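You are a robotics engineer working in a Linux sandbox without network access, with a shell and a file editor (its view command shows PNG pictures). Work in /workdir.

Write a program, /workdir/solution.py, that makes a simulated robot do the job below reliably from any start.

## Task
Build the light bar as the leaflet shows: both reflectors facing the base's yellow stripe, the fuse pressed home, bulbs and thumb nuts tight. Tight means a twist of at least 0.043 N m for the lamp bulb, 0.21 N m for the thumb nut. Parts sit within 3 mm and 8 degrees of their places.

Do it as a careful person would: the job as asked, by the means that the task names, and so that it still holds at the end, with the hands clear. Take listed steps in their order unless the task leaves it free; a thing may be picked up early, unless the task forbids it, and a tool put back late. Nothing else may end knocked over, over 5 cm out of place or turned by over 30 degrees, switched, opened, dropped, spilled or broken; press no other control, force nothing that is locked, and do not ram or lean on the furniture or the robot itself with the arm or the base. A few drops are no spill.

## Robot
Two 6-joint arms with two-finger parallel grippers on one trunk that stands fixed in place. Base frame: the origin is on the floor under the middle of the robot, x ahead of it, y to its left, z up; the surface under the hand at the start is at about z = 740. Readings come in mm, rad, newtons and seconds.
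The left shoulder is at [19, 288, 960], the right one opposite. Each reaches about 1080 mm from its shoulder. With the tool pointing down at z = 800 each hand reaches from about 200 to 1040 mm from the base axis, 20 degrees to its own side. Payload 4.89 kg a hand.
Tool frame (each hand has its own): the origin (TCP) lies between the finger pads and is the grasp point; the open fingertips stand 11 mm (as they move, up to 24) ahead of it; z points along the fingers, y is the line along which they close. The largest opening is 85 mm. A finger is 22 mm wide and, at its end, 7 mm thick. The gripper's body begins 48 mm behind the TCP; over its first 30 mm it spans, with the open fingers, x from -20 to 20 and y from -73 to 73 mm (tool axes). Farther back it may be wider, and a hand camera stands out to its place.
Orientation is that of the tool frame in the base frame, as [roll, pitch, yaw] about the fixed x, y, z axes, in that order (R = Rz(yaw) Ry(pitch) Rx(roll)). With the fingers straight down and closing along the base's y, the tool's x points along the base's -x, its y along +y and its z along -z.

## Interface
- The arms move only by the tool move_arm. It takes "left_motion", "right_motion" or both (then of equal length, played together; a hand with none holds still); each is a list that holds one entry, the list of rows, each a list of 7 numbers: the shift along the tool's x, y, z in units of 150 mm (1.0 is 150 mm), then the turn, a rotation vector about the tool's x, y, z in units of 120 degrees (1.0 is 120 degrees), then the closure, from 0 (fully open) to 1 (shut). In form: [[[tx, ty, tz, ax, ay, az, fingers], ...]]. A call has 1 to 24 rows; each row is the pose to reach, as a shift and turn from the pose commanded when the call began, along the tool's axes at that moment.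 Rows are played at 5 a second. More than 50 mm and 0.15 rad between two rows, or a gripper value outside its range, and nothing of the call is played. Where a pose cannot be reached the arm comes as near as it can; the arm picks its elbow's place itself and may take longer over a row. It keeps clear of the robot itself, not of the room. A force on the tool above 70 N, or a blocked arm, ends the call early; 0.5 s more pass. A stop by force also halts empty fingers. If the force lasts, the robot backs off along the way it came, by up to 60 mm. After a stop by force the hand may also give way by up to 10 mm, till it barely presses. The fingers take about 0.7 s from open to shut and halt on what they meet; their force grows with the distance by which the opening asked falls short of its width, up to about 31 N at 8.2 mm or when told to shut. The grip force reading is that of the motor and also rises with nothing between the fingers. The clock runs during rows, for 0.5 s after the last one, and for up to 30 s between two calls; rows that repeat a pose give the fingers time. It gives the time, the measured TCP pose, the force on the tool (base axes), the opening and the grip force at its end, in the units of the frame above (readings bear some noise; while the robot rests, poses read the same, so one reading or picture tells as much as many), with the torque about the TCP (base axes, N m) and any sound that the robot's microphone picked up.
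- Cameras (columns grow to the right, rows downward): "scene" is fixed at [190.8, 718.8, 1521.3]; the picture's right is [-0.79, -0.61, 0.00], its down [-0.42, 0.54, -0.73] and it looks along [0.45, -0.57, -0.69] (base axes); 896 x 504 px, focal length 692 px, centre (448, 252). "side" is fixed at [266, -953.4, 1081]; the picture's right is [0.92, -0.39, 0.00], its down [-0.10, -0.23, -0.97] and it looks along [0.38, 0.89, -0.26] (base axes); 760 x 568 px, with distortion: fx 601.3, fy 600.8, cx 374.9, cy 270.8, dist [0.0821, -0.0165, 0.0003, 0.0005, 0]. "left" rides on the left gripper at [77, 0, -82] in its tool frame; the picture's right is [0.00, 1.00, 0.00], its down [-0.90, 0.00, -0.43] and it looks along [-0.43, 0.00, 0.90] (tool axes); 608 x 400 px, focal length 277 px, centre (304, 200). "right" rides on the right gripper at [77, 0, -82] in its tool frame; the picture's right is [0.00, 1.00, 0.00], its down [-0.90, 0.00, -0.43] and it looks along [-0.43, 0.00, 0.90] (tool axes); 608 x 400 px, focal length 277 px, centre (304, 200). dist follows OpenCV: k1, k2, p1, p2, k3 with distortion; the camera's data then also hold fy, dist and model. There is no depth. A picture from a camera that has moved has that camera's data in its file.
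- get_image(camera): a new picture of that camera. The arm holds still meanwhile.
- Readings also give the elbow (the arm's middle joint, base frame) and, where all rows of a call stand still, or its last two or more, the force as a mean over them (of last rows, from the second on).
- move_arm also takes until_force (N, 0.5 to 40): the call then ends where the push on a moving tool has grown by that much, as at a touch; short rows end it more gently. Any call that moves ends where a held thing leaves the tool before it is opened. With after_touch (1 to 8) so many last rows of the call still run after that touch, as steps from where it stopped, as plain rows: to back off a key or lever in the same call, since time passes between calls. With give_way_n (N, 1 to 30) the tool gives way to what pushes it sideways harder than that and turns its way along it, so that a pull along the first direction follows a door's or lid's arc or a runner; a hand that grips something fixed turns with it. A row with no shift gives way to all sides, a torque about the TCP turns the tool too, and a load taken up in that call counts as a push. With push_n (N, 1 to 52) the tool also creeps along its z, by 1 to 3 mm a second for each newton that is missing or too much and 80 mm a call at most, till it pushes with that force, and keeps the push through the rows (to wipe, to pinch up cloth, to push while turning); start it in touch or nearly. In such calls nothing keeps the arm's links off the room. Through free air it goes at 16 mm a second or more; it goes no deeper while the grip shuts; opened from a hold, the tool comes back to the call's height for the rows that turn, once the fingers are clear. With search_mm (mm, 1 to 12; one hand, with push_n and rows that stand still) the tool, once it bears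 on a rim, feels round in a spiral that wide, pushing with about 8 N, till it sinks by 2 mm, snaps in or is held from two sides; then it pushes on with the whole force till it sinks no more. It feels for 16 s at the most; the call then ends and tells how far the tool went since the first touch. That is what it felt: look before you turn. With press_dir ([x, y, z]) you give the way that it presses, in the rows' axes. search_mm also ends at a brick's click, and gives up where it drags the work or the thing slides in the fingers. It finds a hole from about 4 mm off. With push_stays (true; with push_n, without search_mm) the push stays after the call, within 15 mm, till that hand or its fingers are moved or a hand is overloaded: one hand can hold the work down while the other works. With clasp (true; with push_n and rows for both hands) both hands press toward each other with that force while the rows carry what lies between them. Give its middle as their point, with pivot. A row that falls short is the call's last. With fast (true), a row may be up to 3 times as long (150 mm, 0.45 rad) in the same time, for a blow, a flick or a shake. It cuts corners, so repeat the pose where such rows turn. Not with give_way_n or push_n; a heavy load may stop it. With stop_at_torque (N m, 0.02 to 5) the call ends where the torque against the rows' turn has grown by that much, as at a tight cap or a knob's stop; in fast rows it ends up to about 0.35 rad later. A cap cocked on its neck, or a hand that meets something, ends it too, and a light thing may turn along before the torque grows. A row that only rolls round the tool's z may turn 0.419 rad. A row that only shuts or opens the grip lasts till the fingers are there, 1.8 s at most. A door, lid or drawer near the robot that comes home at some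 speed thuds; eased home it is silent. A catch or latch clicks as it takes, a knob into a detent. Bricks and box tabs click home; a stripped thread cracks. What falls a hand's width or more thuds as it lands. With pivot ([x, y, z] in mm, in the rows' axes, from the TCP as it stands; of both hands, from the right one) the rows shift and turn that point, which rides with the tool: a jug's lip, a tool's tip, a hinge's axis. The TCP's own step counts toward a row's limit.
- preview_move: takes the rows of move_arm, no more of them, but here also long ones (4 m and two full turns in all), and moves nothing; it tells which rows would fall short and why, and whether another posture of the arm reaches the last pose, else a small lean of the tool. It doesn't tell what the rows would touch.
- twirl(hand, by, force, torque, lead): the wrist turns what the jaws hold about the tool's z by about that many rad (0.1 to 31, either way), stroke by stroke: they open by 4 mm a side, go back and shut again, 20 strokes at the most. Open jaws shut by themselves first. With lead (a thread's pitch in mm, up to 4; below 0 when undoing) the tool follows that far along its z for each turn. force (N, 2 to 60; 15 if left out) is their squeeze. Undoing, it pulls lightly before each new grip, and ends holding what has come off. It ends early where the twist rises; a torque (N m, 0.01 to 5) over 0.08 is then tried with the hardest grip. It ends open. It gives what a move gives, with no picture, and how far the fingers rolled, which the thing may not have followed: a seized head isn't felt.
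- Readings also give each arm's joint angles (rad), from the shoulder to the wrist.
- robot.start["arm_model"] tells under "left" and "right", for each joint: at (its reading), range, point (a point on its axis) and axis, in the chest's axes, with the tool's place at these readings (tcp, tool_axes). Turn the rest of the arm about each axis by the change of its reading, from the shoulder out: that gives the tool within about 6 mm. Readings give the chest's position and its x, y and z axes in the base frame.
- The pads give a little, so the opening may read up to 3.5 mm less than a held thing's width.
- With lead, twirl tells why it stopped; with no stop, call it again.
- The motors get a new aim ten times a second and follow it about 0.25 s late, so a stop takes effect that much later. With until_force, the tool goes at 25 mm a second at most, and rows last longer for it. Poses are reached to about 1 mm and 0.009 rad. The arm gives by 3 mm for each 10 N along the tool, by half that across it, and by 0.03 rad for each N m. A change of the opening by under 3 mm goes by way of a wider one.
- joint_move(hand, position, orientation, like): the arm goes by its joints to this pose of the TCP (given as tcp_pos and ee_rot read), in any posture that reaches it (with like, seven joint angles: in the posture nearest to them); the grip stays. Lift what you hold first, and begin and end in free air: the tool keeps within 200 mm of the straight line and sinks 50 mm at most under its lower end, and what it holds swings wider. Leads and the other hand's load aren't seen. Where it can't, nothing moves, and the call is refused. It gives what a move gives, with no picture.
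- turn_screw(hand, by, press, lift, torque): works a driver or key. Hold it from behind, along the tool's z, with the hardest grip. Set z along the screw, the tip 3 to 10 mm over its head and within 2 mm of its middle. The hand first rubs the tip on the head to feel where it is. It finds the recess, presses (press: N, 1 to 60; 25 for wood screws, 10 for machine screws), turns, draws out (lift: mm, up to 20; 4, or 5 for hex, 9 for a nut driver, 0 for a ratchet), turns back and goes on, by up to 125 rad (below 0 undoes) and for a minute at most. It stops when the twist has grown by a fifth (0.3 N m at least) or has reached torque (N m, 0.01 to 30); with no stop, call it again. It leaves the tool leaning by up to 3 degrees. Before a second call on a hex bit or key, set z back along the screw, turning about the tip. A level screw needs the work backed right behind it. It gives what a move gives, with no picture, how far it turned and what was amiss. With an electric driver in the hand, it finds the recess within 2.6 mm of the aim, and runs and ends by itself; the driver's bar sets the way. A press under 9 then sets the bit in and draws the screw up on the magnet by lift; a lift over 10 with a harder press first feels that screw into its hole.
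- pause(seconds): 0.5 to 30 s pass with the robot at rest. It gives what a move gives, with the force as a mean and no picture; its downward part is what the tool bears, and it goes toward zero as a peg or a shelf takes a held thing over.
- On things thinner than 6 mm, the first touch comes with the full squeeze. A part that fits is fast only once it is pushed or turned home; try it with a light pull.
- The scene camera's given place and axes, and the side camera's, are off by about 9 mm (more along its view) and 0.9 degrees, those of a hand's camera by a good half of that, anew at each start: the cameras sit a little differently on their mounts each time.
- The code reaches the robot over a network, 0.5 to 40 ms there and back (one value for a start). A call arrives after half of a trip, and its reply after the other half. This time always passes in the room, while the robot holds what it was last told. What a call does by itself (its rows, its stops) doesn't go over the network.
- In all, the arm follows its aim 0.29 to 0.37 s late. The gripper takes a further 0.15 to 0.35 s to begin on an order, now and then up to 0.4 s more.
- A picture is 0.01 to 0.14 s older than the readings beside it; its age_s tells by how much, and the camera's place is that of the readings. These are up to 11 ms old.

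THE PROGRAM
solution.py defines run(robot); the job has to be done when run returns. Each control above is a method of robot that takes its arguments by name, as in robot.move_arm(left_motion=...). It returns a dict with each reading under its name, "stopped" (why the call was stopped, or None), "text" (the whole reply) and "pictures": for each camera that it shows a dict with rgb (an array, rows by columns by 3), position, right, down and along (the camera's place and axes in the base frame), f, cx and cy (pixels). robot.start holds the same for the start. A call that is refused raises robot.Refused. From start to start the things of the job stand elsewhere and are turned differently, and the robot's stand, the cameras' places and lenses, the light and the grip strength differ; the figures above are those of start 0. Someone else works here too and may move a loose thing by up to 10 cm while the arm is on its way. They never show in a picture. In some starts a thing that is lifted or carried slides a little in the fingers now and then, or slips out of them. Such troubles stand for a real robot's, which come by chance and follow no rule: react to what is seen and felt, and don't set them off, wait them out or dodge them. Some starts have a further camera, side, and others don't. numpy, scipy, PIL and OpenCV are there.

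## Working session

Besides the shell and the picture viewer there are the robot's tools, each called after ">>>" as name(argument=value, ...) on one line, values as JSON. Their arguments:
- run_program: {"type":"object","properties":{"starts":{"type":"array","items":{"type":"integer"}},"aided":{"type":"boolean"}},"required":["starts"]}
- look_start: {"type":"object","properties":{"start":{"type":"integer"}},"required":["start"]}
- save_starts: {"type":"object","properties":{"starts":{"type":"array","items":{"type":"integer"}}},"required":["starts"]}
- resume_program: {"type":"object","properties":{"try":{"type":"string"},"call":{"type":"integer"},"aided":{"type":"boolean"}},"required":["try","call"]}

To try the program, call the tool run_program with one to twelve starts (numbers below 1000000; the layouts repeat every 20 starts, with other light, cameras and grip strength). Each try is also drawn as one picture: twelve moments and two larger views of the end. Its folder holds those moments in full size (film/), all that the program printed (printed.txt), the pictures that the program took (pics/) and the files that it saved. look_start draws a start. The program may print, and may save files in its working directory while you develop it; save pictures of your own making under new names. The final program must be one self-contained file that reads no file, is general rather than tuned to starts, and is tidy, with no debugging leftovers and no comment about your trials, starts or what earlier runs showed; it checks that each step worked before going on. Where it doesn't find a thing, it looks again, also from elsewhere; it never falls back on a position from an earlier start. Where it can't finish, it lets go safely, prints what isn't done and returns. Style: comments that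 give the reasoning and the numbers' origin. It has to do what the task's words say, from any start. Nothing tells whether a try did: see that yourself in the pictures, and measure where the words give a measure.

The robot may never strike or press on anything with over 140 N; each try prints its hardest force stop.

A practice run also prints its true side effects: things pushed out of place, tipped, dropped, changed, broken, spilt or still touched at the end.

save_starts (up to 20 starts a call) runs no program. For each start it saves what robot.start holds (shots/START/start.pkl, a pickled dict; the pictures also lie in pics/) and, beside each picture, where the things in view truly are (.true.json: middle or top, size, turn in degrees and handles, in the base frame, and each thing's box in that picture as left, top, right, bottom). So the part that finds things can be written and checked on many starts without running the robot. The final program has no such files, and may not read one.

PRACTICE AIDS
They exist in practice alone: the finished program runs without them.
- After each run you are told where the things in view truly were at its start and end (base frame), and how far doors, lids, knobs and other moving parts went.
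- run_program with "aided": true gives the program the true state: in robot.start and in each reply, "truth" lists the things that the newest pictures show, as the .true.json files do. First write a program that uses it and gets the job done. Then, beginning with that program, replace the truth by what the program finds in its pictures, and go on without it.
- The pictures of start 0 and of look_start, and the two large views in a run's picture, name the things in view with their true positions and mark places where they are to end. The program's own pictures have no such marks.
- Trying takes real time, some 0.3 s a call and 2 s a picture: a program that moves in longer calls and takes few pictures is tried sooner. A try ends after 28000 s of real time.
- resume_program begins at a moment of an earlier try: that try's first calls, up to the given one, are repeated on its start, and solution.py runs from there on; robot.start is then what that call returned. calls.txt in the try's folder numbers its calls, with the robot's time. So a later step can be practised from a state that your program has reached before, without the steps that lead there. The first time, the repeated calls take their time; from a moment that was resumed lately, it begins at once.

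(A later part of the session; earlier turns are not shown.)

```bash
cd /workdir/src; cat d_parts.py g_arm.py
```

```text
# ---------------------------------------------------------------------------
# The parts, measured in close pictures. Each stands upright on its origin.
# The base's x runs along the bar, and its yellow stripe is on the -y side.
# ---------------------------------------------------------------------------

FLOOR, RIM, ROOF = 14.0, 19.1, 108.0  # heights of the base's floor and rim, and of the domes on it
POST_X, POST_TOP = 105.0, 49.5
STUD_Y, STUD_TOP = 40.0, 124.7
SOCKET, SOCKET_TOP = shift(-50, -42), 24.0
CRADLE_X, CRADLE_Y, CRADLE_TOP = 71.5, 42.5, 23.5
DIAGONAL, HALF = turn(z=np.pi / 4), turn(z=np.pi)
ALONG_Y = turn(x=-np.pi / 2)  # lays a solid's axis along y
ALONG_X = turn(z=np.pi / 2) @ turn(x=np.pi / 2)  # lays it along x, with its outline in y and z
BOTH = (-1, 1)


def tube(outer, inner, z0, z1, colour, **options):
    return [prism(outer, z0, z1, colour, **options), prism(inner, z0, z1, colour, hole=True, **options)]


def hood(width, top, radius, foot=0.0):
    """An outline with two rounded shoulders."""
    return np.r_[[[width / 2, foot]], rect(width, 2 * top, radius)[:10], [[-width / 2, foot]]]


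def base_solids():
    # The rim's and the cradles' rounded edges show as several lines, so they count for little.
    solids = [prism(rect(355, 143), 0, RIM, "black"),
              prism(rect(345.6, 133.6), FLOOR, RIM, "black", hole=True, weight=0.2),
              prism(rect(345, 133), 1, FLOOR, "black", weight=0),
              prism(rect(19, 19), FLOOR, 25.5, "black", at=DIAGONAL),
              *tube(rect(31, 12.8), rect(23, 4.7), FLOOR, SOCKET_TOP, "white", at=SOCKET, weight=2)]
    for side in BOTH:
        solids += tube(circle(10.4), circle(8), FLOOR, POST_TOP, "black", at=shift(side * POST_X), weight=2)
        solids += tube(rect(30.3, 36.2), rect(26.2, 32.1), FLOOR, CRADLE_TOP, "black",
                       at=shift(side * CRADLE_X, CRADLE_Y), weight=0.4)
        solids += [lathe([(2.9, FLOOR), (2.9, STUD_TOP - 2), (2, STUD_TOP)], "steel", 12, at=shift(y=side * STUD_Y)),
                   prism(rect(40.6, 8), FLOOR, RIM, "black", at=shift(y=side * 62), weight=0)]
    return solids


def bush_solids():
    return tube(circle(16.3, 32), circle(11.5, 32), 0, 10, "gold")


def gear_solids():
    # The teeth, 28 mm out, make a ragged edge.
    return [prism(circle(27.4, 32), 0, 10, "white", weight=0.3), prism(circle(11.1), 0, 10, "white", hole=True),
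            *(lathe([(1.9, 10), (1.9, 17), (1.1, 18)], "steel", 8, at=shift(side * 20.6), weight=2) for side in BOTH)]


def motor_solids():
    axis = shift(z=9.5) @ ALONG_Y
    return [prism(rect(24, 19, 4.5), 3.5, 27.5, "steel", at=axis), prism(rect(24, 19, 4.5), 27.5, 33.5, "black", at=axis),
            prism(circle(1, 8), -14.7, 3.5, "steel", at=axis, weight=0.3),
            prism(circle(3.8, 12), -33.5, -14.7, "gold", at=axis)]


def bulb_solids():
    return [prism(circle(6.5, 16), 0, 16, "gold"),
            lathe([(6.5, 16), (9.55, 20), (9.55, 40.5), (8.3, 45), (5.2, 48)], "white", 20)]


def reflector_solids():
    a = deg(np.linspace(-48, 48, 11))
    spokes = np.c_[-np.sin(a), np.cos(a)]
    shell = np.r_[35.1 * spokes, 32.5 * spokes[::-1]] - [0, 15.8]
    return [*tube(rect(54, 34) + [0, 2], circle(11.4), 0, 5, "black"),
            *(prism(circle(3, 10), 0, 5, "black", at=shift(side * 20.6), hole=True) for side in BOTH),
            prism(shell, 5, 60, "steel")]


def fuse_solids():
    # Its edges are rounded, so it looks smaller than it is: 9 mm thick.
    return [prism(rect(28.5, 8.2), 10.1, 28.6, "green"), prism(rect(2, 9), 18, 20, "green", weight=0),
            *(prism(rect(7.8, 1.2), 0, 10.1, "steel", at=shift(side * 7)) for side in BOTH)]


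def mirror_solids():
    # Its inside shows only as a dark square.
    return [*tube(rect(26, 26), rect(20.7, 20.7), 0, 70, "chrome"), prism(rect(20.6, 20.6), 1, 69, "dark", weight=0)]


def dome_solids(colour):
    """The closed end is at +x."""
    arch = np.r_[hood(131.2, 93.5, 10.8), hood(126.2, 91, 8.3)[::-1]]
    return [prism(arch, -75, 75, colour, at=ALONG_X),
            prism(hood(131.2, 93.5, 10.8), 72.5, 75.6, colour, at=ALONG_X, weight=0),
            prism(hood(10.2, 108.4, 2, 93.5), -28.5, 43.6, colour, at=ALONG_X)]


def cover_solids():
    return [prism(rect(56, 140), 85.5, 88, "steel"),
            *(prism(circle(4.5, 16), 85.5, 88, "steel", at=shift(y=side * STUD_Y), hole=True) for side in BOTH),
            *(prism(rect(56, 2.5), 0, 85.5, "steel", at=shift(y=side * 68.75)) for side in BOTH),
            prism(hood(10, 100, 2, 88), -19, 19, "steel", at=ALONG_X)]


def nut_solids():
    # The ten lobes stand 0.6 mm out of this circle and in.
    return [*tube(circle(13.3), circle(3.4, 12), 5.7, 16, "black"), prism(circle(8, 12), 0, 5.7, "black", weight=0)]


def holder_solids():
    """The wooden stand, with a slot that takes the fuse and two cups that take bulbs."""
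    return [prism(rect(140, 42.5), 0, 5, "wood"), *tube(rect(34, 15), rect(24.5, 6.3), 5, 15, "wood", at=shift(48.5)),
            *(solid for x in (0, -50) for solid in tube(circle(15.8), circle(7.6, 16), 5, 15, "wood", at=shift(x)))]


def leaflet_solids():
    """Its lower edge lies along y, and it leans back over its foot."""
    return [prism(rect(2, 420) + [1, 0], 0, 297, "white", at=shift(z=5.5) @ turn(y=deg(29.5))),
            prism(rect(200, 420) + [102, 0], 0, 4, "white", weight=0)]


class Kind:
    """A sort of part. It looks the same after 1 / fold of a turn about z; fold 0 means round."""

    def __init__(self, name, solids, count=1, fold=1, steady=(EYE,), falls=()):
        self.name, self.count, self.fold = name, count, fold
        size = max(np.ptp(solid.rings) for solid in solids)
        self.shape = Shape(solids, 1.5 if size < 80 else 3.0)
        # The ways in which it may be laid down, and all in which it may be found, with its middle over the origin.
        self.steady = [self.laid(way) for way in steady]
        self.rests = self.steady + [self.laid(way) for way in falls]

    def laid(self, T):
        x, y, _ = apply(T, self.shape.middle)
        return shift(-x, -y, -self.bottom(T)) @ T

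    def bottom(self, T):
        return apply(T, self.shape.corners)[:, 2].min()

    def top(self, T):
        return apply(T, self.shape.corners)[:, 2].max()


def tipped(*angles, axis="x"):
    return tuple(turn(**{axis: deg(angle)}) for angle in angles)


BASE = Kind("base", base_solids())
LEAFLET = Kind("leaflet", leaflet_solids())
HOLDER = Kind("holder", holder_solids())
BUSH = Kind("bush", bush_solids(), 2, 0)
GEAR = Kind("gear", gear_solids(), 2, 2)
MOTOR = Kind("motor", motor_solids(), 2, falls=tipped(90, axis="y"))
BULB = Kind("bulb", bulb_solids(), 2, 0, falls=tipped(90))
REFLECTOR = Kind("reflector", reflector_solids(), 2, falls=tipped(-90, 110) + tipped(-90, 90, axis="y"))
FUSE = Kind("fuse", fuse_solids(), 1, 2, tipped(90), tipped(0, 115, 65, 180) + tipped(90, axis="y"))
MIRROR = Kind("mirror", mirror_solids(), 1, 4, falls=tipped(90))
RED = Kind("red dome", dome_solids("red"))
AMBER = Kind("amber dome", dome_solids("amber"))
COVER = Kind("cover", cover_solids(), 1, 2, falls=tipped(90) + tipped(90, axis="y"))
NUT = Kind("thumb nut", nut_solids(), 2, 0, falls=tipped(43, 90, 180))
PARTS = RED, AMBER, COVER, GEAR, MOTOR, REFLECTOR, MIRROR, BUSH, BULB, NUT, FUSE
STANDS = {FUSE: [shift(48.5, 0, 5)], BULB: [shift(0, 0, 5), shift(-50, 0, 5)]}  # in the holder's frame


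# ---------------------------------------------------------------------------
# The arms
# ---------------------------------------------------------------------------

class Trouble(Exception):
    """A step did not go as it should."""


class Arm:
    """One arm: what it can reach, where it is, and the calls that move it."""

    STEP, SWING = 45.0, 0.135  # a row may go 50 mm and 0.15 rad
    SCATTER = 0.45  # mm on each axis, by which a move misses the pose that was asked for

    def __init__(self, robot, side):
        self.robot, self.side = robot, side
        self.sign = 1 if side == "left" else -1
        model = robot.start["arm_model"][side]
        points, axes = np.array(model["point"]), np.array(model["axis"])
        self.root = points[0] @ np.array(robot.start["chest axes"]) + robot.start["chest position"]
        self.offset = (points[6] - points[0]) @ axes[1]
        self.upper, self.fore = (norm(np.cross(points[b] - points[a], axes[1])) for a, b in ((1, 3), (3, 4)))
        self.knuckle = abs((points[6] - points[4]) @ axes[5])
        self.length = abs((model["tcp"] - points[5]) @ axes[6])
        self.roll_limit = model["range"][6][1] - 0.12
        self.mounting = Mounting()
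        self.bias = EYE  # the camera's data tell the tool's pose better than the readings do
        self.closure = 0.0
        self.load, self.in_hand = None, EYE  # the thing that it holds, and that thing's pose in the tool frame
        self.held = OPEN  # the opening at which it took that thing
        self.read(robot.start)
        self.aim, self.doubt = self.pose, self.SCATTER ** 2

    # The arm is built like a UR5: upper arm and forearm swing in one upright plane.

    def wrist(self, at, along):
        """The wrist's middle, the normal of the arm's plane, and the last link's direction."""
        middle = at - self.length * along
        x, y, _ = middle - self.root
        bearing = np.arctan2(y, x) - np.arcsin(np.clip(self.offset / np.hypot(x, y), -1, 1))
        normal = np.array([-np.sin(bearing), np.cos(bearing), 0])
        return middle, normal, unit(cross(along, normal))

    def roll(self, T):
        """The last joint's angle at a pose, apart from its sign."""
        ahead = self.wrist(T[:3, 3], T[:3, 2])[2]
        return np.arctan2(-ahead @ T[:3, 1], -ahead @ T[:3, 0])

    def reaches(self, T):
        """Whether the arm gets there with its elbow still bent and its wrist off its stops."""
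        middle, normal, ahead = self.wrist(T[:3, 3], T[:3, 2])
        span = middle - self.knuckle * ahead - self.offset * normal - self.root
        return (230 < norm(span) < self.upper + self.fore - 10 and abs(normal @ T[:3, 2]) < 0.9
                and abs(np.arctan2(-ahead @ T[:3, 1], -ahead @ T[:3, 0])) < self.roll_limit)

    def links(self, T):
        """Points round the wrist and the lower forearm, which are about 110 mm thick."""
        middle, normal, ahead = self.wrist(T[:3, 3], T[:3, 2])
        knuckle = middle - self.knuckle * ahead
        end = knuckle - self.offset * normal
        spine = np.array([middle, knuckle, (knuckle + end) / 2, end, end + 100 * unit(self.root - end)])
        return (spine[:, None] + 60 * np.r_[np.eye(3), -np.eye(3)]).reshape(-1, 3)

    def line(self, A, B, step=STEP):
        """Poses from A to B, a row apart. The wrist rolls the way that does not pass its stops."""
        rolls = self.roll(A), self.roll(B)

        def between(t):
            at, along = (1 - t) * A[:3, 3] + t * B[:3, 3], unit((1 - t) * A[:3, 2] + t * B[:3, 2])
            ahead = self.wrist(at, along)[2]
            level = pose(np.array([-ahead, cross(ahead, along), along]).T, at)
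            return level @ turn(z=-(1 - t) * rolls[0] - t * rolls[1])

        marks = [between(t) for t in np.linspace(0, 1, 5)]
        rows = 4 * np.max([gap(a, b) for a, b in zip(marks, marks[1:])] / np.array([step, self.SWING]))
        return [between(t) for t in np.linspace(0, 1, int(rows) + 2)[1:]]

    # Calls

    def read(self, reply):
        self.reply = reply
        self.reading = pose(Rotation.from_euler("xyz", reply[self.side + "_ee_rot"]).as_matrix(),
                            reply[self.side + "_tcp_pos"])
        self.width = reply[self.side + "_grip_width"]
        self.force = np.array(reply[self.side + "_wrist_force"])

    @property
    def pose(self):
        return self.biased(self.reading, self.bias)

    @staticmethod
    def biased(T, bias):
        return pose(bias[:3, :3] @ T[:3, :3], bias[:3, 3] + T[:3, 3])

    def call(self, name, **arguments):
        """A call after which only the readings tell what pose the robot aims at."""
        try:
            self.read(getattr(self.robot, name)(**arguments))
        except self.robot.Refused as refusal:
            raise Trouble(f"the {self.side} arm refused a move ({refusal})") from None
        self.aim, self.doubt = self.pose, self.SCATTER ** 2
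        self.mind_load()
        return self.reply

    def pause(self, seconds=0.5):
        self.read(self.robot.pause(seconds=seconds))
        self.mind_load()

    def mind_load(self):
        thing = self.load
        if thing:
            thing.pose = self.pose @ self.in_hand
            if self.width < self.held - 4:
                self.load = None
                thing.lose("has slipped out of the fingers")

    def play(self, poses, **options):
        """Move through poses, one to a row. Gives why the arm stopped early, or None."""
        for first in range(0, len(poses), 22):  # so that no row turns by over half a turn
            batch = poses[first:first + 22]
            steps = [inv(self.aim) @ T for T in batch]
            rows = [[*map(float, S[:3, 3] / 150), *map(float, rotvec(S) / deg(120)), self.closure] for S in steps]
            # Rows count from the pose last aimed at. It is not read out, so it is tracked
            # from the readings, which scatter round it.
            doubt = self.doubt + 0.01 + (0.002 * norm(steps[-1][:3, 3])) ** 2
            stopped = self.call("move_arm", **{self.side + "_motion": [rows]}, **options)["stopped"]
            if stopped:
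                return stopped
            if gap(self.pose, batch[-1])[0] < 3 and "push_n" not in options:
                self.aim[:3, 3] += (batch[-1] - self.aim)[:3, 3] * self.SCATTER ** 2 / (doubt + self.SCATTER ** 2)
                self.doubt = 1 / (1 / doubt + 1 / self.SCATTER ** 2)
        return None

    def follow(self, poses):
        """Go through free air. The arm lags after a long way, and is then sent to the last pose again."""
        stopped = self.play(poses + poses[-1:])
        if not stopped and 3 < gap(self.pose, poses[-1])[0] < 25:
            stopped = self.play(self.line(self.aim, poses[-1]))
        distance, angle = gap(self.pose, poses[-1])
        if stopped or distance > 6 or angle > 0.05:
            raise Trouble(f"the {self.side} arm did not get to its pose ({stopped or 'out of reach'})")

    def move(self, T, step=STEP):
        self.follow(self.line(self.aim, T, step))

    def feel(self, T, force=4):
        """Go slowly toward a pose. Gives whether the tool met something on the way."""
        return bool(self.play(self.line(self.aim, T, 20), until_force=force))

    def push(self, depth, force, **options):
        """Creep straight down by up to a depth, till the tool bears a force; a force below 0 pulls up.

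        Unlike a move, this adds no scatter. It goes at 2 mm a second for each newton, and a row lasts 0.2 s.
        """
        for rows in range(4 + int(max(depth, 0) / (0.36 * abs(force))), 0, -22):
            way = -np.sign(force) * self.aim[2, :3]
            self.play([self.aim] * min(rows, 22), push_n=abs(force), press_dir=way.tolist(), **options)

    def settle(self, T, within=0.4):
        """Try for a pose until the foot of what is held, or else the TCP, is that near to its place in x and y."""
        point = self.in_hand[:3, 3] * bool(self.load)
        for attempt in range(12):
            miss = apply(self.pose, point) - apply(T, point)
            askew = gap(self.pose, T)[1] > 0.008 + 0.001 * attempt
            if norm(miss[:2]) < within * 1.06 ** attempt and abs(miss[2]) < 1 and not askew:
                break
            goal = T if askew else pose(self.aim[:3, :3], apply(T, point) - self.pose[:3, :3] @ point)
            if gap(goal, self.aim)[0] < 0.6:  # the arm ignores a smaller step
                goal = at_height(goal, self.aim[2, 3] + np.copysign(0.6, (goal - self.aim)[2, 3]))
            self.move(goal)

    def fingers(self, width):
        self.closure = float(np.clip(1 - width / OPEN, 0, 1))
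        aim, doubt = self.aim, self.doubt
        self.play([aim, aim])
        self.aim, self.doubt = aim, doubt

    def look(self):
        self.pause()  # a picture is up to 0.14 s older than its camera's data
        view = View(self.robot.get_image(camera=self.side)["pictures"][self.side], self.mounting, self.width)
        before = self.pose
        self.bias = pose(view.tool[:3, :3] @ self.reading[:3, :3].T, (view.tool - self.reading)[:3, 3])
        self.aim = self.pose @ inv(before) @ self.aim
        return view
```

```bash
cd /workdir/src; cat c_hand.py h_world.py i_plan.py
```

```text
# ---------------------------------------------------------------------------
# The hand's build, in the tool frame (data sheet, and measured in pictures)
# ---------------------------------------------------------------------------

OPEN = 85.0
DOWN = pose(np.diag([-1.0, 1, -1]))
# The hand camera's nominal mount; its axes are the picture's right, down and along.
MOUNT = pose(Rotation.from_matrix([[0, -0.9032, -0.4293], [1, 0, 0], [0, -0.4293, 0.9032]]).as_matrix(), (77, 0, -82))


def tool_pose(at, yaw=0.0, lean=0.0, sway=0.0):
    """The tool pointing down; lean tips the fingers away from the camera's side, sway across."""
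    return shift(*at) @ turn(z=yaw) @ turn(y=-lean) @ turn(x=sway) @ DOWN


def tip_of(width):
    """How far the fingertips stand ahead of the TCP: they swing on links 57 mm long."""
    return 24.2 - 57.15 * (1 - np.sqrt(1 - (width / 114.3 - 0.094) ** 2))


def block(x, y, z):
    """A box between the given limits."""
    return prism(rect(np.ptp(x), np.ptp(y)) + [np.mean(x), np.mean(y)], *z, "black")


def finger_solids(width):
    """For each finger: its pad, its shank, its knuckle and the links behind that."""
    tip, face = tip_of(width), width / 2
    solids = []
    for side in (-1, 1):
        def section(x, y0, y1, z):
            return rect(2 * x, y1 - y0) + [0, side * (y0 + y1) / 2], z
        solids += [loft(sections, "black") for sections in (
            [section(11, face, face + 7, tip - 38), section(11, face, face + 7, tip)],
            [section(8, face, face + 13, tip - 38), section(8, face, face + 12, tip - 6)],
            [section(14, face, face + 31, tip - 44), section(14, face, face + 17, tip - 36)],
            [section(20, 5, 70, -92), section(20, face, 66 + width / 12, tip - 66),
             section(20, face, face + 33, tip - 44)])]
    return solids


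@cache
def hand_cloud(width):
    """Points on the hand at an opening, 5 mm apart: too close for a stud to pass between."""
    solids = finger_solids(width) + [
        block((-20, 20), (-40, 40), (-80, -48)), block((-32, 32), (-42, 42), (-104, -78)),
        prism(circle(42, 12), -190, -98, "black"),
        block((-56, -28), (-22, 22), (-122, -82)), block((30, 98), (-22, 22), (-125, -78))]
    points = Shape(solids, 3.0).cloud
    return points[np.unique(np.round(points / 5), axis=0, return_index=True)[1]]


# ---------------------------------------------------------------------------
# What is known of the bench, and how the hands get about over it
# ---------------------------------------------------------------------------

class Thing:
    """A thing with its last known pose."""

    def __init__(self, kind):
        self.kind, self.pose = kind, None
        self.lost = True
        self.seated = False

    def lose(self, why):
        """Give up the step at hand, and have the thing looked for again."""
        self.lost, self.seated = True, False
        raise Trouble(f"the {self.kind.name} {why}")


class Relief:
    """How high things stand on the bench, as a map with cells of 1 mm. Whatever is above it can rise freely."""

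    LOW, SIZE = np.array([150, -900]), np.array([1150, 1800])

    def __init__(self, bodies, floor=BENCH):
        top = np.full(self.SIZE, floor, np.float32)
        for shape, T in bodies:
            points = apply(T, shape.cloud)
            np.maximum.at(top, self.cells(points), np.float32(points[:, 2]))
        self.maps = {0: cv2.morphologyEx(top, cv2.MORPH_CLOSE, np.ones((5, 5)))}

    def cells(self, points):
        return tuple(np.clip(points[:, :2] - self.LOW, 0, self.SIZE - 1).astype(int).T)

    def headroom(self, points, margin):
        """By how much some points clear all that stands within a margin of them."""
        if margin not in self.maps:
            self.maps[margin] = cv2.dilate(self.maps[0], disc(min(margin, 4)), iterations=max(1, int(margin / 4)))
        return np.min(points[:, 2] - self.maps[margin][self.cells(points)])


class Bench:
    def __init__(self):
        self.base, self.leaflet, self.holder = Thing(BASE), Thing(LEAFLET), Thing(HOLDER)
        self.parts = [Thing(kind) for kind in PARTS for _ in range(kind.count)]
        self.things = [self.base, self.leaflet, self.holder, *self.parts]
        self.outline = None

    def bodies(self, *but):
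        return [(thing.kind.shape, thing.pose) for thing in self.things if not thing.lost and thing not in but]

    def missing(self):
        """The things to be looked for, the large ones first. The job can be done without the holder."""
        lost = [thing for thing in self.things if thing.lost]
        return sorted(lost, key=lambda thing: -thing.kind.shape.radius) if lost != [self.holder] else []

    def inside(self, point):
        """How far a point lies within the bench's edges."""
        return cv2.pointPolygonTest(self.outline, (float(point[0]), float(point[1])), True)

    def place(self, thing, T):
        """Note where a thing has been seen. The base is loose too, and takes its parts along."""
        if thing is self.base:
            for part in self.parts:
                if part.seated:
                    part.pose = T @ inv(thing.pose) @ part.pose
        thing.pose, thing.lost = T, False


BERTH, CLEAR = 20, 15  # mm kept beside and under a travelling hand, which cuts corners


def clear_height(arm, T, cloud, relief):
    """How high the tool must be to travel at a pose; the cloud is the hand with its load."""
    return T[2, 3] + max(0.0, CLEAR - relief.headroom(np.r_[apply(T, cloud), arm.links(T)], BERTH))


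class Pilot:
    """Takes the hands from place to place. One works at a time, while the other waits at its own side."""

    def __init__(self, robot, bench):
        self.bench = bench
        self.arms = [Arm(robot, "left"), Arm(robot, "right")]
        self.parked = set()

    def park(self, arm):
        if arm not in self.parked:
            self.fly(arm, tool_pose((420, arm.sign * 560, 1050)))
            self.parked.add(arm)

    def travel(self, arm, goal):
        """Go to a pose, or to as near above it as is safe at speed."""
        self.park(self.arms[arm is self.arms[0]])
        self.parked.discard(arm)
        self.fly(arm, goal)

    def rise(self, arm):
        self.fly(arm, arm.aim)

    def fly(self, arm, goal):
        """Go straight up, and then over things no higher than needed: what slips out should not fall far."""
        # A missing thing may stand anywhere, but none is taller than the studs.
        relief = Relief(self.bench.bodies(arm.load), BENCH + STUD_TOP * bool(self.bench.missing()))
        cloud = hand_cloud(round(np.clip(arm.width, 0, OPEN)))
        cloud = np.r_[cloud, apply(arm.in_hand, arm.load.kind.shape.points) if arm.load else hand_cloud(OPEN)]
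        path = [arm.aim] + arm.line(arm.aim, goal, 30)
        for _ in range(20):
            # The arm lags by about two rows, so each height is gained that much earlier and kept that much longer.
            heights = np.pad([clear_height(arm, T, cloud, relief) for T in path], 2)
            heights = np.array([max(heights[k:k + 5]) for k in range(len(path))])
            ridge = np.minimum(np.maximum.accumulate(heights), np.maximum.accumulate(heights[::-1])[::-1])
            stations = [at_height(T, z) for T, z in zip(path, ridge)]
            beyond = [k for k, T in enumerate(stations) if not arm.reaches(T)]
            for k in beyond:  # the higher the hand, the less far it reaches
                path[k] = shift(*5 * unit((arm.root - path[k][:3, 3])[:2])) @ path[k]
            if not beyond:
                break
        first, last = (at_height(T, clear_height(arm, T, cloud, relief)) for T in (arm.aim, goal))
        poses = list(filter(arm.reaches, arm.line(arm.aim, first, 12))) or [arm.aim]
        for station in poses[-1:] + stations + [last] * bool(arm.reaches(last)):
            poses += arm.line(poses[-1], station)
        arm.follow(poses)


# ---------------------------------------------------------------------------
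# Choosing grips
# ---------------------------------------------------------------------------

# The pads meet a part either side of a point, closing along its y turned by yaw, across a width.
# Their tips pass the point by up to a bite, and stay above the height low, under which the seat is in the way.
# Before and after, they stand open by play more. The tool may lean about the line of closing, by these degrees.
Pinch = namedtuple("Pinch", "point yaw width bite low play leans cost", defaults=[0, 16, (0, -12, 12, -24, 24), 0])
Move = namedtuple("Move", "cost arm pinch start grip goal")

ACROSS = np.pi / 2
STEEP = np.cos(deg(58))  # a hand that leans farther brings its wrist too near the bench
WIDE = tuple(range(-50, 51, 10))
ROUND = tuple(range(-170, 181, 10))
DOME_PINCHES = [Pinch((7.5, 0, 102), 0, 12, 8, 93.5, 20, WIDE), Pinch((7.5, 0, 102), ACROSS, 72, 8, 93.5, 13, WIDE, 0.8)]
PINCHES = {
    BUSH: [Pinch((0, 0, 5), 0, 32.6, 4)],
    GEAR: [Pinch((0, 0, 5), deg(yaw), 56, 4, cost=abs(yaw) / 200) for yaw in (0, -45, 45, 90)],
    MOTOR: [Pinch((0, 18.5, 12), ACROSS, 24, 6, 4.5, 12, WIDE), Pinch((0, 18.5, 15), 0, 30, 4, 10.5, 9, WIDE, 0.4)],
    BULB: [Pinch((0, 0, 32), 0, 19, 7, leans=ROUND)],
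    REFLECTOR: [Pinch((0, 7, 51), ACROSS, 52, 9, leans=ROUND), Pinch((0, 17, 52), 0, 4.5, 7, leans=ROUND, cost=2)],
    FUSE: [Pinch((0, 0, 21), ACROSS, 29, 6, 4, 10, ROUND), Pinch((0, 0, 21), 0, 9, 6, 10, 12, ROUND)],
    MIRROR: [Pinch((0, 0, 61), 0, 26, 7, leans=ROUND)],
    RED: DOME_PINCHES,
    AMBER: DOME_PINCHES,
    COVER: [Pinch((0, 0, 95), 0, 12, 6, 88, 14, WIDE), Pinch((0, 0, 95), ACROSS, 38, 6, 88, 14, WIDE, 0.8)],
    NUT: [Pinch((0, 0, 11), 0, 27.5, 5, 5, 12, ROUND)],
}


def bite_above(T, floor):
    """How far the fingertips, 22 mm wide, may go on from a pose and still clear a floor by 1.5 mm."""
    return (T[2, 3] - floor - 1.5 - 11 * abs(T[2, 0])) / -T[2, 2] if T[2, 2] < -STEEP else np.inf


def strain(arm, T):
    """How awkward a tool pose is. The fingers have to point downward, and to close about level."""
    if T[2, 2] > -STEEP or abs(T[2, 1]) > 0.4 or arm.sign * T[1, 3] < -320 or not arm.reaches(T):
        return np.inf
    return 1.5 * (np.pi - tilt_of(T)) + 0.03 * arm.roll(T) ** 2 + max(0.0, -arm.sign * T[1, 3]) / 800


class Planner:
    """Finds the arm and grip with which one thing gets from a pose to another."""

    def __init__(self, pilot, thing):
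        self.pilot, self.kind = pilot, thing.kind
        self.relief = Relief(pilot.bench.bodies(thing))

    def squeeze(self, arm, pinch, T, grip):
        """A cost for how near to other things the hand comes when it grips the thing at pose T."""
        tool, cloud = T @ grip, hand_cloud(round(min(OPEN, pinch.width + pinch.play)))
        points = np.r_[apply(tool, cloud), arm.links(tool)]
        body = np.r_[cloud[:, 2] < -10, np.ones(len(points) - len(cloud))]  # only the fingers may come close from above
        for margin, cost in ((8, 0.0), (4, 0.3), (1.5, 1.2)):
            if self.relief.headroom(points - np.outer(body, [0, 0, margin]), margin) > 0.3:
                laden = np.r_[cloud, apply(inv(grip), self.kind.shape.points)]
                top = max(clear_height(arm, tool, laden, self.relief), tool[2, 3] + 35)
                return cost if arm.reaches(at_height(tool, top)) else np.inf
        return np.inf

    def picks(self, start, upright):
        """All reachable ways to grip the thing, with their strain."""
        floor = max(BENCH, self.kind.bottom(start))
        for pinch in PINCHES[self.kind]:
            for lean, flip in itertools.product((0,) if upright else pinch.leans, (0, np.pi)):
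                touch = tool_pose(pinch.point, pinch.yaw, deg(lean)) @ turn(z=flip)
                for T in twins(self.kind, start, 24):
                    if (T @ touch)[2, 2] < -STEEP:
                        bite = min(pinch.bite, bite_above(T @ touch, floor), bite_above(touch, pinch.low))
                        grip = touch @ shift(z=round(bite, 1) - tip_of(pinch.width))
                        blind = 0.5 * (self.kind is REFLECTOR and flip > 0)  # from behind, its shell hides its foot
                        for arm in self.pilot.arms:
                            yield Move(strain(arm, T @ grip) + pinch.cost + blind, arm, pinch, T, grip, None)

    def ending(self, move, goal):
        """The cost of the best way to set the thing down at a goal with a move's grip, and its pose there."""
        best = np.inf, goal
        options = [(strain(move.arm, T @ move.grip), T) for T in twins(self.kind, goal)]
        for cost, T in sorted(options, key=lambda option: option[0]):
            if cost < best[0] and (cost := cost + self.squeeze(move.arm, move.pinch, T, move.grip)) < best[0]:
                best = cost, T
        return best

    def direct(self, start, goal, upright=False, limit=np.inf):
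        """The best single move, or None. With upright, the tool must lie along the thing's axis."""
        best, endings = None, {}
        for move in sorted(self.picks(start, upright), key=lambda move: move.cost):
            if move.cost >= limit:
                break
            key = move.arm, move.grip.tobytes()
            if key not in endings:
                endings[key] = self.ending(move, goal)
            cost = move.cost + endings[key][0]
            if cost < limit and (cost := cost + self.squeeze(move.arm, move.pinch, move.start, move.grip)) < limit:
                best, limit = move._replace(cost=cost, goal=endings[key][1]), cost
        return best

    def spots(self, near):
        """A few free places on the bench, the roomy ones near a point first."""
        bench, size = self.pilot.bench, self.kind.shape.radius
        room = cv2.distanceTransform(np.uint8(self.relief.maps[0] < BENCH + 1), cv2.DIST_L2, 5)
        grid = np.mgrid[380:900:15, -600:601:15].reshape(2, -1).T
        room = np.minimum(room[self.relief.cells(grid)], [2 * bench.inside(point) - 50 for point in grid]) - size
        spots = []
        for k in np.argsort(norm(grid - near, axis=1) / 6 - np.minimum(room, 50)):
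            if room[k] > 12 and bench.inside(grid[k]) > size and all(norm(grid[k] - spot) > 70 for spot in spots):
                spots.append(grid[k])
        return spots[:10]

    def halts(self, near, use_holder):
        """Groups of poses in which the thing can be set down, to be gripped anew or by the other hand."""
        holder = self.pilot.bench.holder
        if use_holder and self.kind in STANDS and not holder.lost:
            stands = (holder.pose @ stand for stand in STANDS[self.kind])
            yield [T for T in stands if self.relief.headroom(T[None, :3, 3], 8) > -11]  # if empty: they are 10 mm deep
        for spot in self.spots(near):
            yield [shift(*spot, BENCH) @ turn(z=deg(yaw)) @ rest for rest in self.kind.steady
                   for yaw in range(0, 360 if tilt_of(rest) > 0.1 else 360 // (self.kind.fold or 8), 45)]

    def refuge(self, move):
        """What becomes of a move that cannot be finished: one that sets the thing down nearby."""
        for halts in self.halts(move.arm.pose[:2, 3] * [0.8, 1], self.kind is BULB):
            cost, goal = min((self.ending(move, halt) for halt in halts), key=lambda way: way[0], default=(np.inf, None))
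            if cost < np.inf:
                return move._replace(goal=goal)
        return move._replace(goal=move.start)

    def next_move(self, start, goal, upright):
        """The move to the goal, or else the first of two."""
        best = self.direct(start, goal, upright)
        limit = best.cost - 2.5 if best else np.inf  # what the risks of another grip are worth
        for halts in self.halts(goal[:2, 3] * [0.8, 0.5], tilt_of(start) > deg(30)) if limit > 1 else ():
            for halt in halts:
                first = self.direct(start, halt, limit=limit)
                second = first and self.direct(halt, goal, upright, limit - first.cost)
                if second:
                    best, limit = first, first.cost + second.cost
            if limit < 3.5:
                break
        if not best:
            raise Trouble(f"neither hand can take the {self.kind.name} to its place")
        return best
```

```bash
cd /workdir/runs; awk '/===== fuse 0/,/===== mirror 0/' 010_start20/log.txt | cut -c1-230
```

```text
## ===== fuse 0
382 move_arm right 22  t=742.2 [419.6, -560.0, 1051.3] [-3.136, -0.002, -3.142] F [-0.3, 0.4, -0.5] M [-0.04, 0.04, 0.0] w 68.1 0.1   
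383 move_arm right 1  t=743.0 [419.7, -560.0, 1050.3] [-3.14, 0.007, -3.141] F [0.2, 0.0, -0.3] M [0.01, -0.01, 0.02] w 68.1 0.1   
384 move_arm left 22  t=748.3 [566.2, 85.0, 842.5] [-3.138, 0.693, 3.112] F [-0.4, 0.2, 0.2] M [0.0, 0.02, -0.02] w 68.1 0.0   
385 move_arm left 2  t=749.4 [567.6, 86.1, 816.7] [3.14, 0.7, 3.107] F [-1.5, -0.4, -0.4] M [0.03, -0.01, 0.0] w 68.1 0.2   
386 move_arm left 2  t=750.8 [567.6, 86.1, 816.7] [3.14, 0.7, 3.107] F [-0.8, -0.9, 1.0] M [0.0, 0.0, 0.01] w 84.7 0.0   
387 pause {'seconds': 0.5} 
388 get_image {'camera': 'left'} {'taken': ''}
## view 91
## sight fuse [ 0.14  0.01 -0.  ] -0.19 0.69
## move left 2.59 29 40.0 50.0 [678.16  -4.06 754.  ]
389 move_arm left 2  t=753.9 [567.6, 86.1, 816.7] [3.14, 0.7, 3.107] F [0.1, -0.2, -0.4] M [0.01, -0.03, 0.0] w 39.4 0.1   
390 move_arm left 7  t=756.1 [568.5, 86.9, 787.6] [3.14, 0.7, 3.098] F [0.9, 0.0, 0.6] M [-0.01, -0.01, 0.0] w 39.4 0.0   
391 move_arm left 2 {'until_force': 4} t=757.5 [568.7, 86.4, 766.6] [3.14, 0.7, 3.107] F [-0.3, 0.7, -0.6] M [0.02, 0.03, -0.03] w 39.4 0.1   
392 move_arm left 2  t=759.0 [568.7, 86.4, 766.7] [3.14, 0.7, 3.107] F [-0.5, 0.5, 0.1] M [-0.02, 0.02, -0.02] w 28.7 24.9   
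## gripped 28.7 29
393 pause {'seconds': 0.5} 
394 get_image {'camera': 'left'} {'taken': ''}
## view 92
395 move_arm left 22  t=765.3 [633.6, 18.9, 821.5] [2.482, -0.544, 0.941] F [0.9, 0.6, 0.1] M [0.02, 0.02, 0.03] w 28.7 25.5   
396 move_arm left 8  t=767.5 [656.1, -4.2, 832.9] [-3.133, -0.873, -0.033] F [-0.5, -0.2, 0.4] M [-0.02, 0.02, -0.01] w 28.7 24.6   
397 pause {'seconds': 0.5} 
398 get_image {'camera': 'left'} {'taken': ''}
## view 93
## held fuse [ 0.23  0.   -0.  ] 0.68
## sight base [-0.45 -0.1  -0.  ] 0.09 0.7
399 move_arm left 2 {'until_force': 4} t=770.5 [656.8, -3.0, 805.8] [3.131, -0.869, -0.017] F [-0.4, 1.0, 0.0] M [0.01, -0.01, 0.0] w 28.7 24.4   
400 pause {'seconds': 0.5} 
401 get_image {'camera': 'left'} {'taken': ''}
## view 94
## held fuse [ 0.06  0.   -0.  ] 0.64
## sight base [0.36 0.03 0.  ] 0.05 0.69
402 move_arm left 2  t=772.9 [656.0, -3.9, 805.2] [-3.134, -0.873, -0.04] F [-0.5, 0.0, -0.3] M [0.01, -0.01, -0.02] w 28.7 24.3   
## before push [ 0.03 -0.08 12.31]
403 move_arm left 10 {'push_n': 5} t=775.5 [655.8, -3.7, 801.7] [-3.136, -0.876, -0.037] F [-1.9, -0.3, 5.0] M [0.01, -0.02, 0.06] w 28.7 24.7   
## pushed {} [-0.05  0.1   8.87] [-1.9 -0.3  5. ]
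404 move_arm left 4 {'push_n': 5, 'search_mm': 3} t=792.4 [655.7, -4.3, 798.1] [-3.134, -0.885, -0.085] F [-0.4, 0.9, 4.5] M [0.03, -0.14, 0.23] w 28.7 24.2  the left tool went since the first touch: [-0.2, -0.5, -3.8] {'the left 
## pushed {'search_mm': 3} [ 0.15 -1.51  5.47] [-0.4  0.9  4.5]
405 pause {'seconds': 0.5} 
406 get_image {'camera': 'left'} {'taken': ''}
## view 95
407 move_arm left 4 {'push_n': 10} t=795.0 [655.7, -4.0, 796.6] [-3.138, -0.89, -0.084] F [0.1, 0.9, 7.5] M [-0.02, -0.17, 0.2] w 28.7 24.9   
## press 10 3.7556354320676064 [0.1 0.9 7.5]
408 move_arm left 4 {'push_n': 15} t=796.4 [655.5, -4.0, 794.5] [-3.138, -0.894, -0.08] F [-2.0, 3.2, 12.9] M [0.01, -0.19, 0.23] w 28.7 24.6  heard: snap {'heard': 'snap'}
## press 15 1.7459667179447251 [-2.   3.2 12.9]
409 move_arm left 4 {'push_n': 20} t=797.9 [655.2, -3.9, 793.7] [-3.14, -0.9, -0.08] F [-2.1, 3.2, 20.4] M [0.05, -0.34, 0.19] w 28.7 24.2   
## press 20 1.0825332924488293 [-2.1  3.2 20.4]
410 move_arm left 4 {'push_n': 25} t=799.3 [655.1, -3.8, 793.4] [-3.138, -0.907, -0.08] F [-4.1, 5.4, 24.9] M [0.11, -0.47, 0.22] w 29.5 24.6   
## press 25 0.9438600138477113 [-4.1  5.4 24.9]
411 move_arm left 4 {'push_n': 30} t=800.8 [655.6, -3.5, 788.2] [3.14, -0.909, -0.079] F [-0.9, 3.1, 22.9] M [-0.03, -0.47, 0.13] w 29.5 24.4   
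## press 30 -4.209821531564899 [-0.9  3.1 22.9]
412 move_arm left 5 {'push_n': 3} t=802.4 [656.2, -3.6, 788.6] [-3.14, -0.887, -0.083] F [2.1, 0.4, 1.4] M [-0.07, -0.12, 0.11] w 29.5 25.0   
## press 3 -4.311842367434565 [2.1 0.4 1.4]
413 move_arm left 6 {'push_n': 2} t=804.3 [656.3, -3.6, 788.9] [-3.137, -0.882, -0.087] F [2.2, 1.1, -1.8] M [-0.07, -0.1, 0.11] w 29.5 25.7   
## press -2 -4.123093690760129 [ 2.2  1.1 -1.8]
414 move_arm left 5 {'push_n': 5} t=806.0 [656.1, -3.6, 788.7] [-3.138, -0.889, -0.085] F [-0.5, 0.4, 5.9] M [0.0, -0.13, 0.13] w 29.5 25.2   
## press 5 -4.166850615207636 [-0.5  0.4  5.9]
415 move_arm left 2  t=807.9 [656.1, -3.6, 788.7] [-3.138, -0.89, -0.084] F [-0.1, 0.2, 0.5] M [-0.02, 0.0, -0.01] w 39.0 0.1   
416 move_arm left 15  t=811.6 [656.0, -4.0, 887.3] [-3.135, -0.878, -0.094] F [0.4, 0.2, -0.3] M [0.01, -0.04, -0.01] w 39.0 0.2   
417 pause {'seconds': 0.5} 
418 get_image {'camera': 'left'} {'taken': ''}
## view 96
419 move_arm left 2  t=814.5 [656.0, -4.0, 887.3] [-3.135, -0.878, -0.094] F [0.3, -0.2, -0.6] M [0.03, 0.03, -0.03] w 0.0 19.5   
420 move_arm left 20  t=819.2 [678.7, -5.9, 850.8] [3.14, 0.0, 1.548] F [0.0, -0.5, -0.6] M [-0.03, 0.02, 0.0] w 0.0 19.2   
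421 move_arm left 2 {'until_force': 4} t=821.2 [679.3, -5.3, 817.7] [3.14, 0.0, 1.548] F [-0.5, 0.9, 0.0] M [0.03, 0.0, 0.03] w 0.0 19.1   
422 move_arm left 13 {'push_n': 4} t=824.5 [680.0, -5.7, 807.8] [3.14, 0.0, 1.548] F [-1.1, 0.6, 4.3] M [0.04, 0.02, -0.01] w 0.0 19.2   
## finger press 4 [ 1.98 -1.03  0.99] [-1.1  0.6  4.3]
423 move_arm left 4 {'push_n': 15} t=825.9 [680.4, -5.7, 807.5] [3.138, 0.0, 1.548] F [-3.6, 1.7, 15.5] M [0.07, 0.15, 0.01] w 0.0 15.1   
## finger press 15 [ 2.38 -1.03  0.69] [-3.6  1.7 15.5]
424 move_arm left 4 {'push_n': 35} t=827.4 [680.6, -5.6, 806.9] [3.133, 0.002, 1.548] F [-4.6, 3.2, 35.2] M [0.15, 0.19, -0.03] w 0.0 15.1   
## finger press 35 [ 2.58 -0.93  0.09] [-4.6  3.2 35.2]
425 move_arm left 13 {'push_n': 4} t=830.6 [679.8, -5.6, 807.6] [3.14, 0.0, 1.548] F [-0.5, 0.1, 4.7] M [0.02, 0.02, 0.02] w 0.0 18.6   
## finger press 4 [ 1.78 -0.93  0.79] [-0.5  0.1  4.7]
426 move_arm left 10  t=833.4 [679.4, -5.4, 850.2] [3.14, 0.0, 1.548] F [0.2, 0.4, 0.7] M [-0.01, 0.0, 0.0] w 0.0 20.1   
427 move_arm left 2  t=835.4 [679.4, -5.4, 850.2] [3.14, 0.0, 1.548] F [-1.0, -0.7, 0.3] M [-0.02, -0.03, 0.02] w 85.3 0.1   
428 pause {'seconds': 0.5} 
429 get_image {'camera': 'left'} {'taken': ''}
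## view 97
430 pause {'seconds': 0.5} 
431 get_image {'camera': 'left'} {'taken': ''}
## view 98
## sight base [-0.78 -0.01 -0.  ] 0.0 0.7
## sight fuse [ 0.55 -1.07 -0.  ] 0.46 0.54
## SEATED fuse True [1.06 0.57 0.  ] -179.5
## ===== fuse 1
## checkpoint 431
## ===== mirror 0
```

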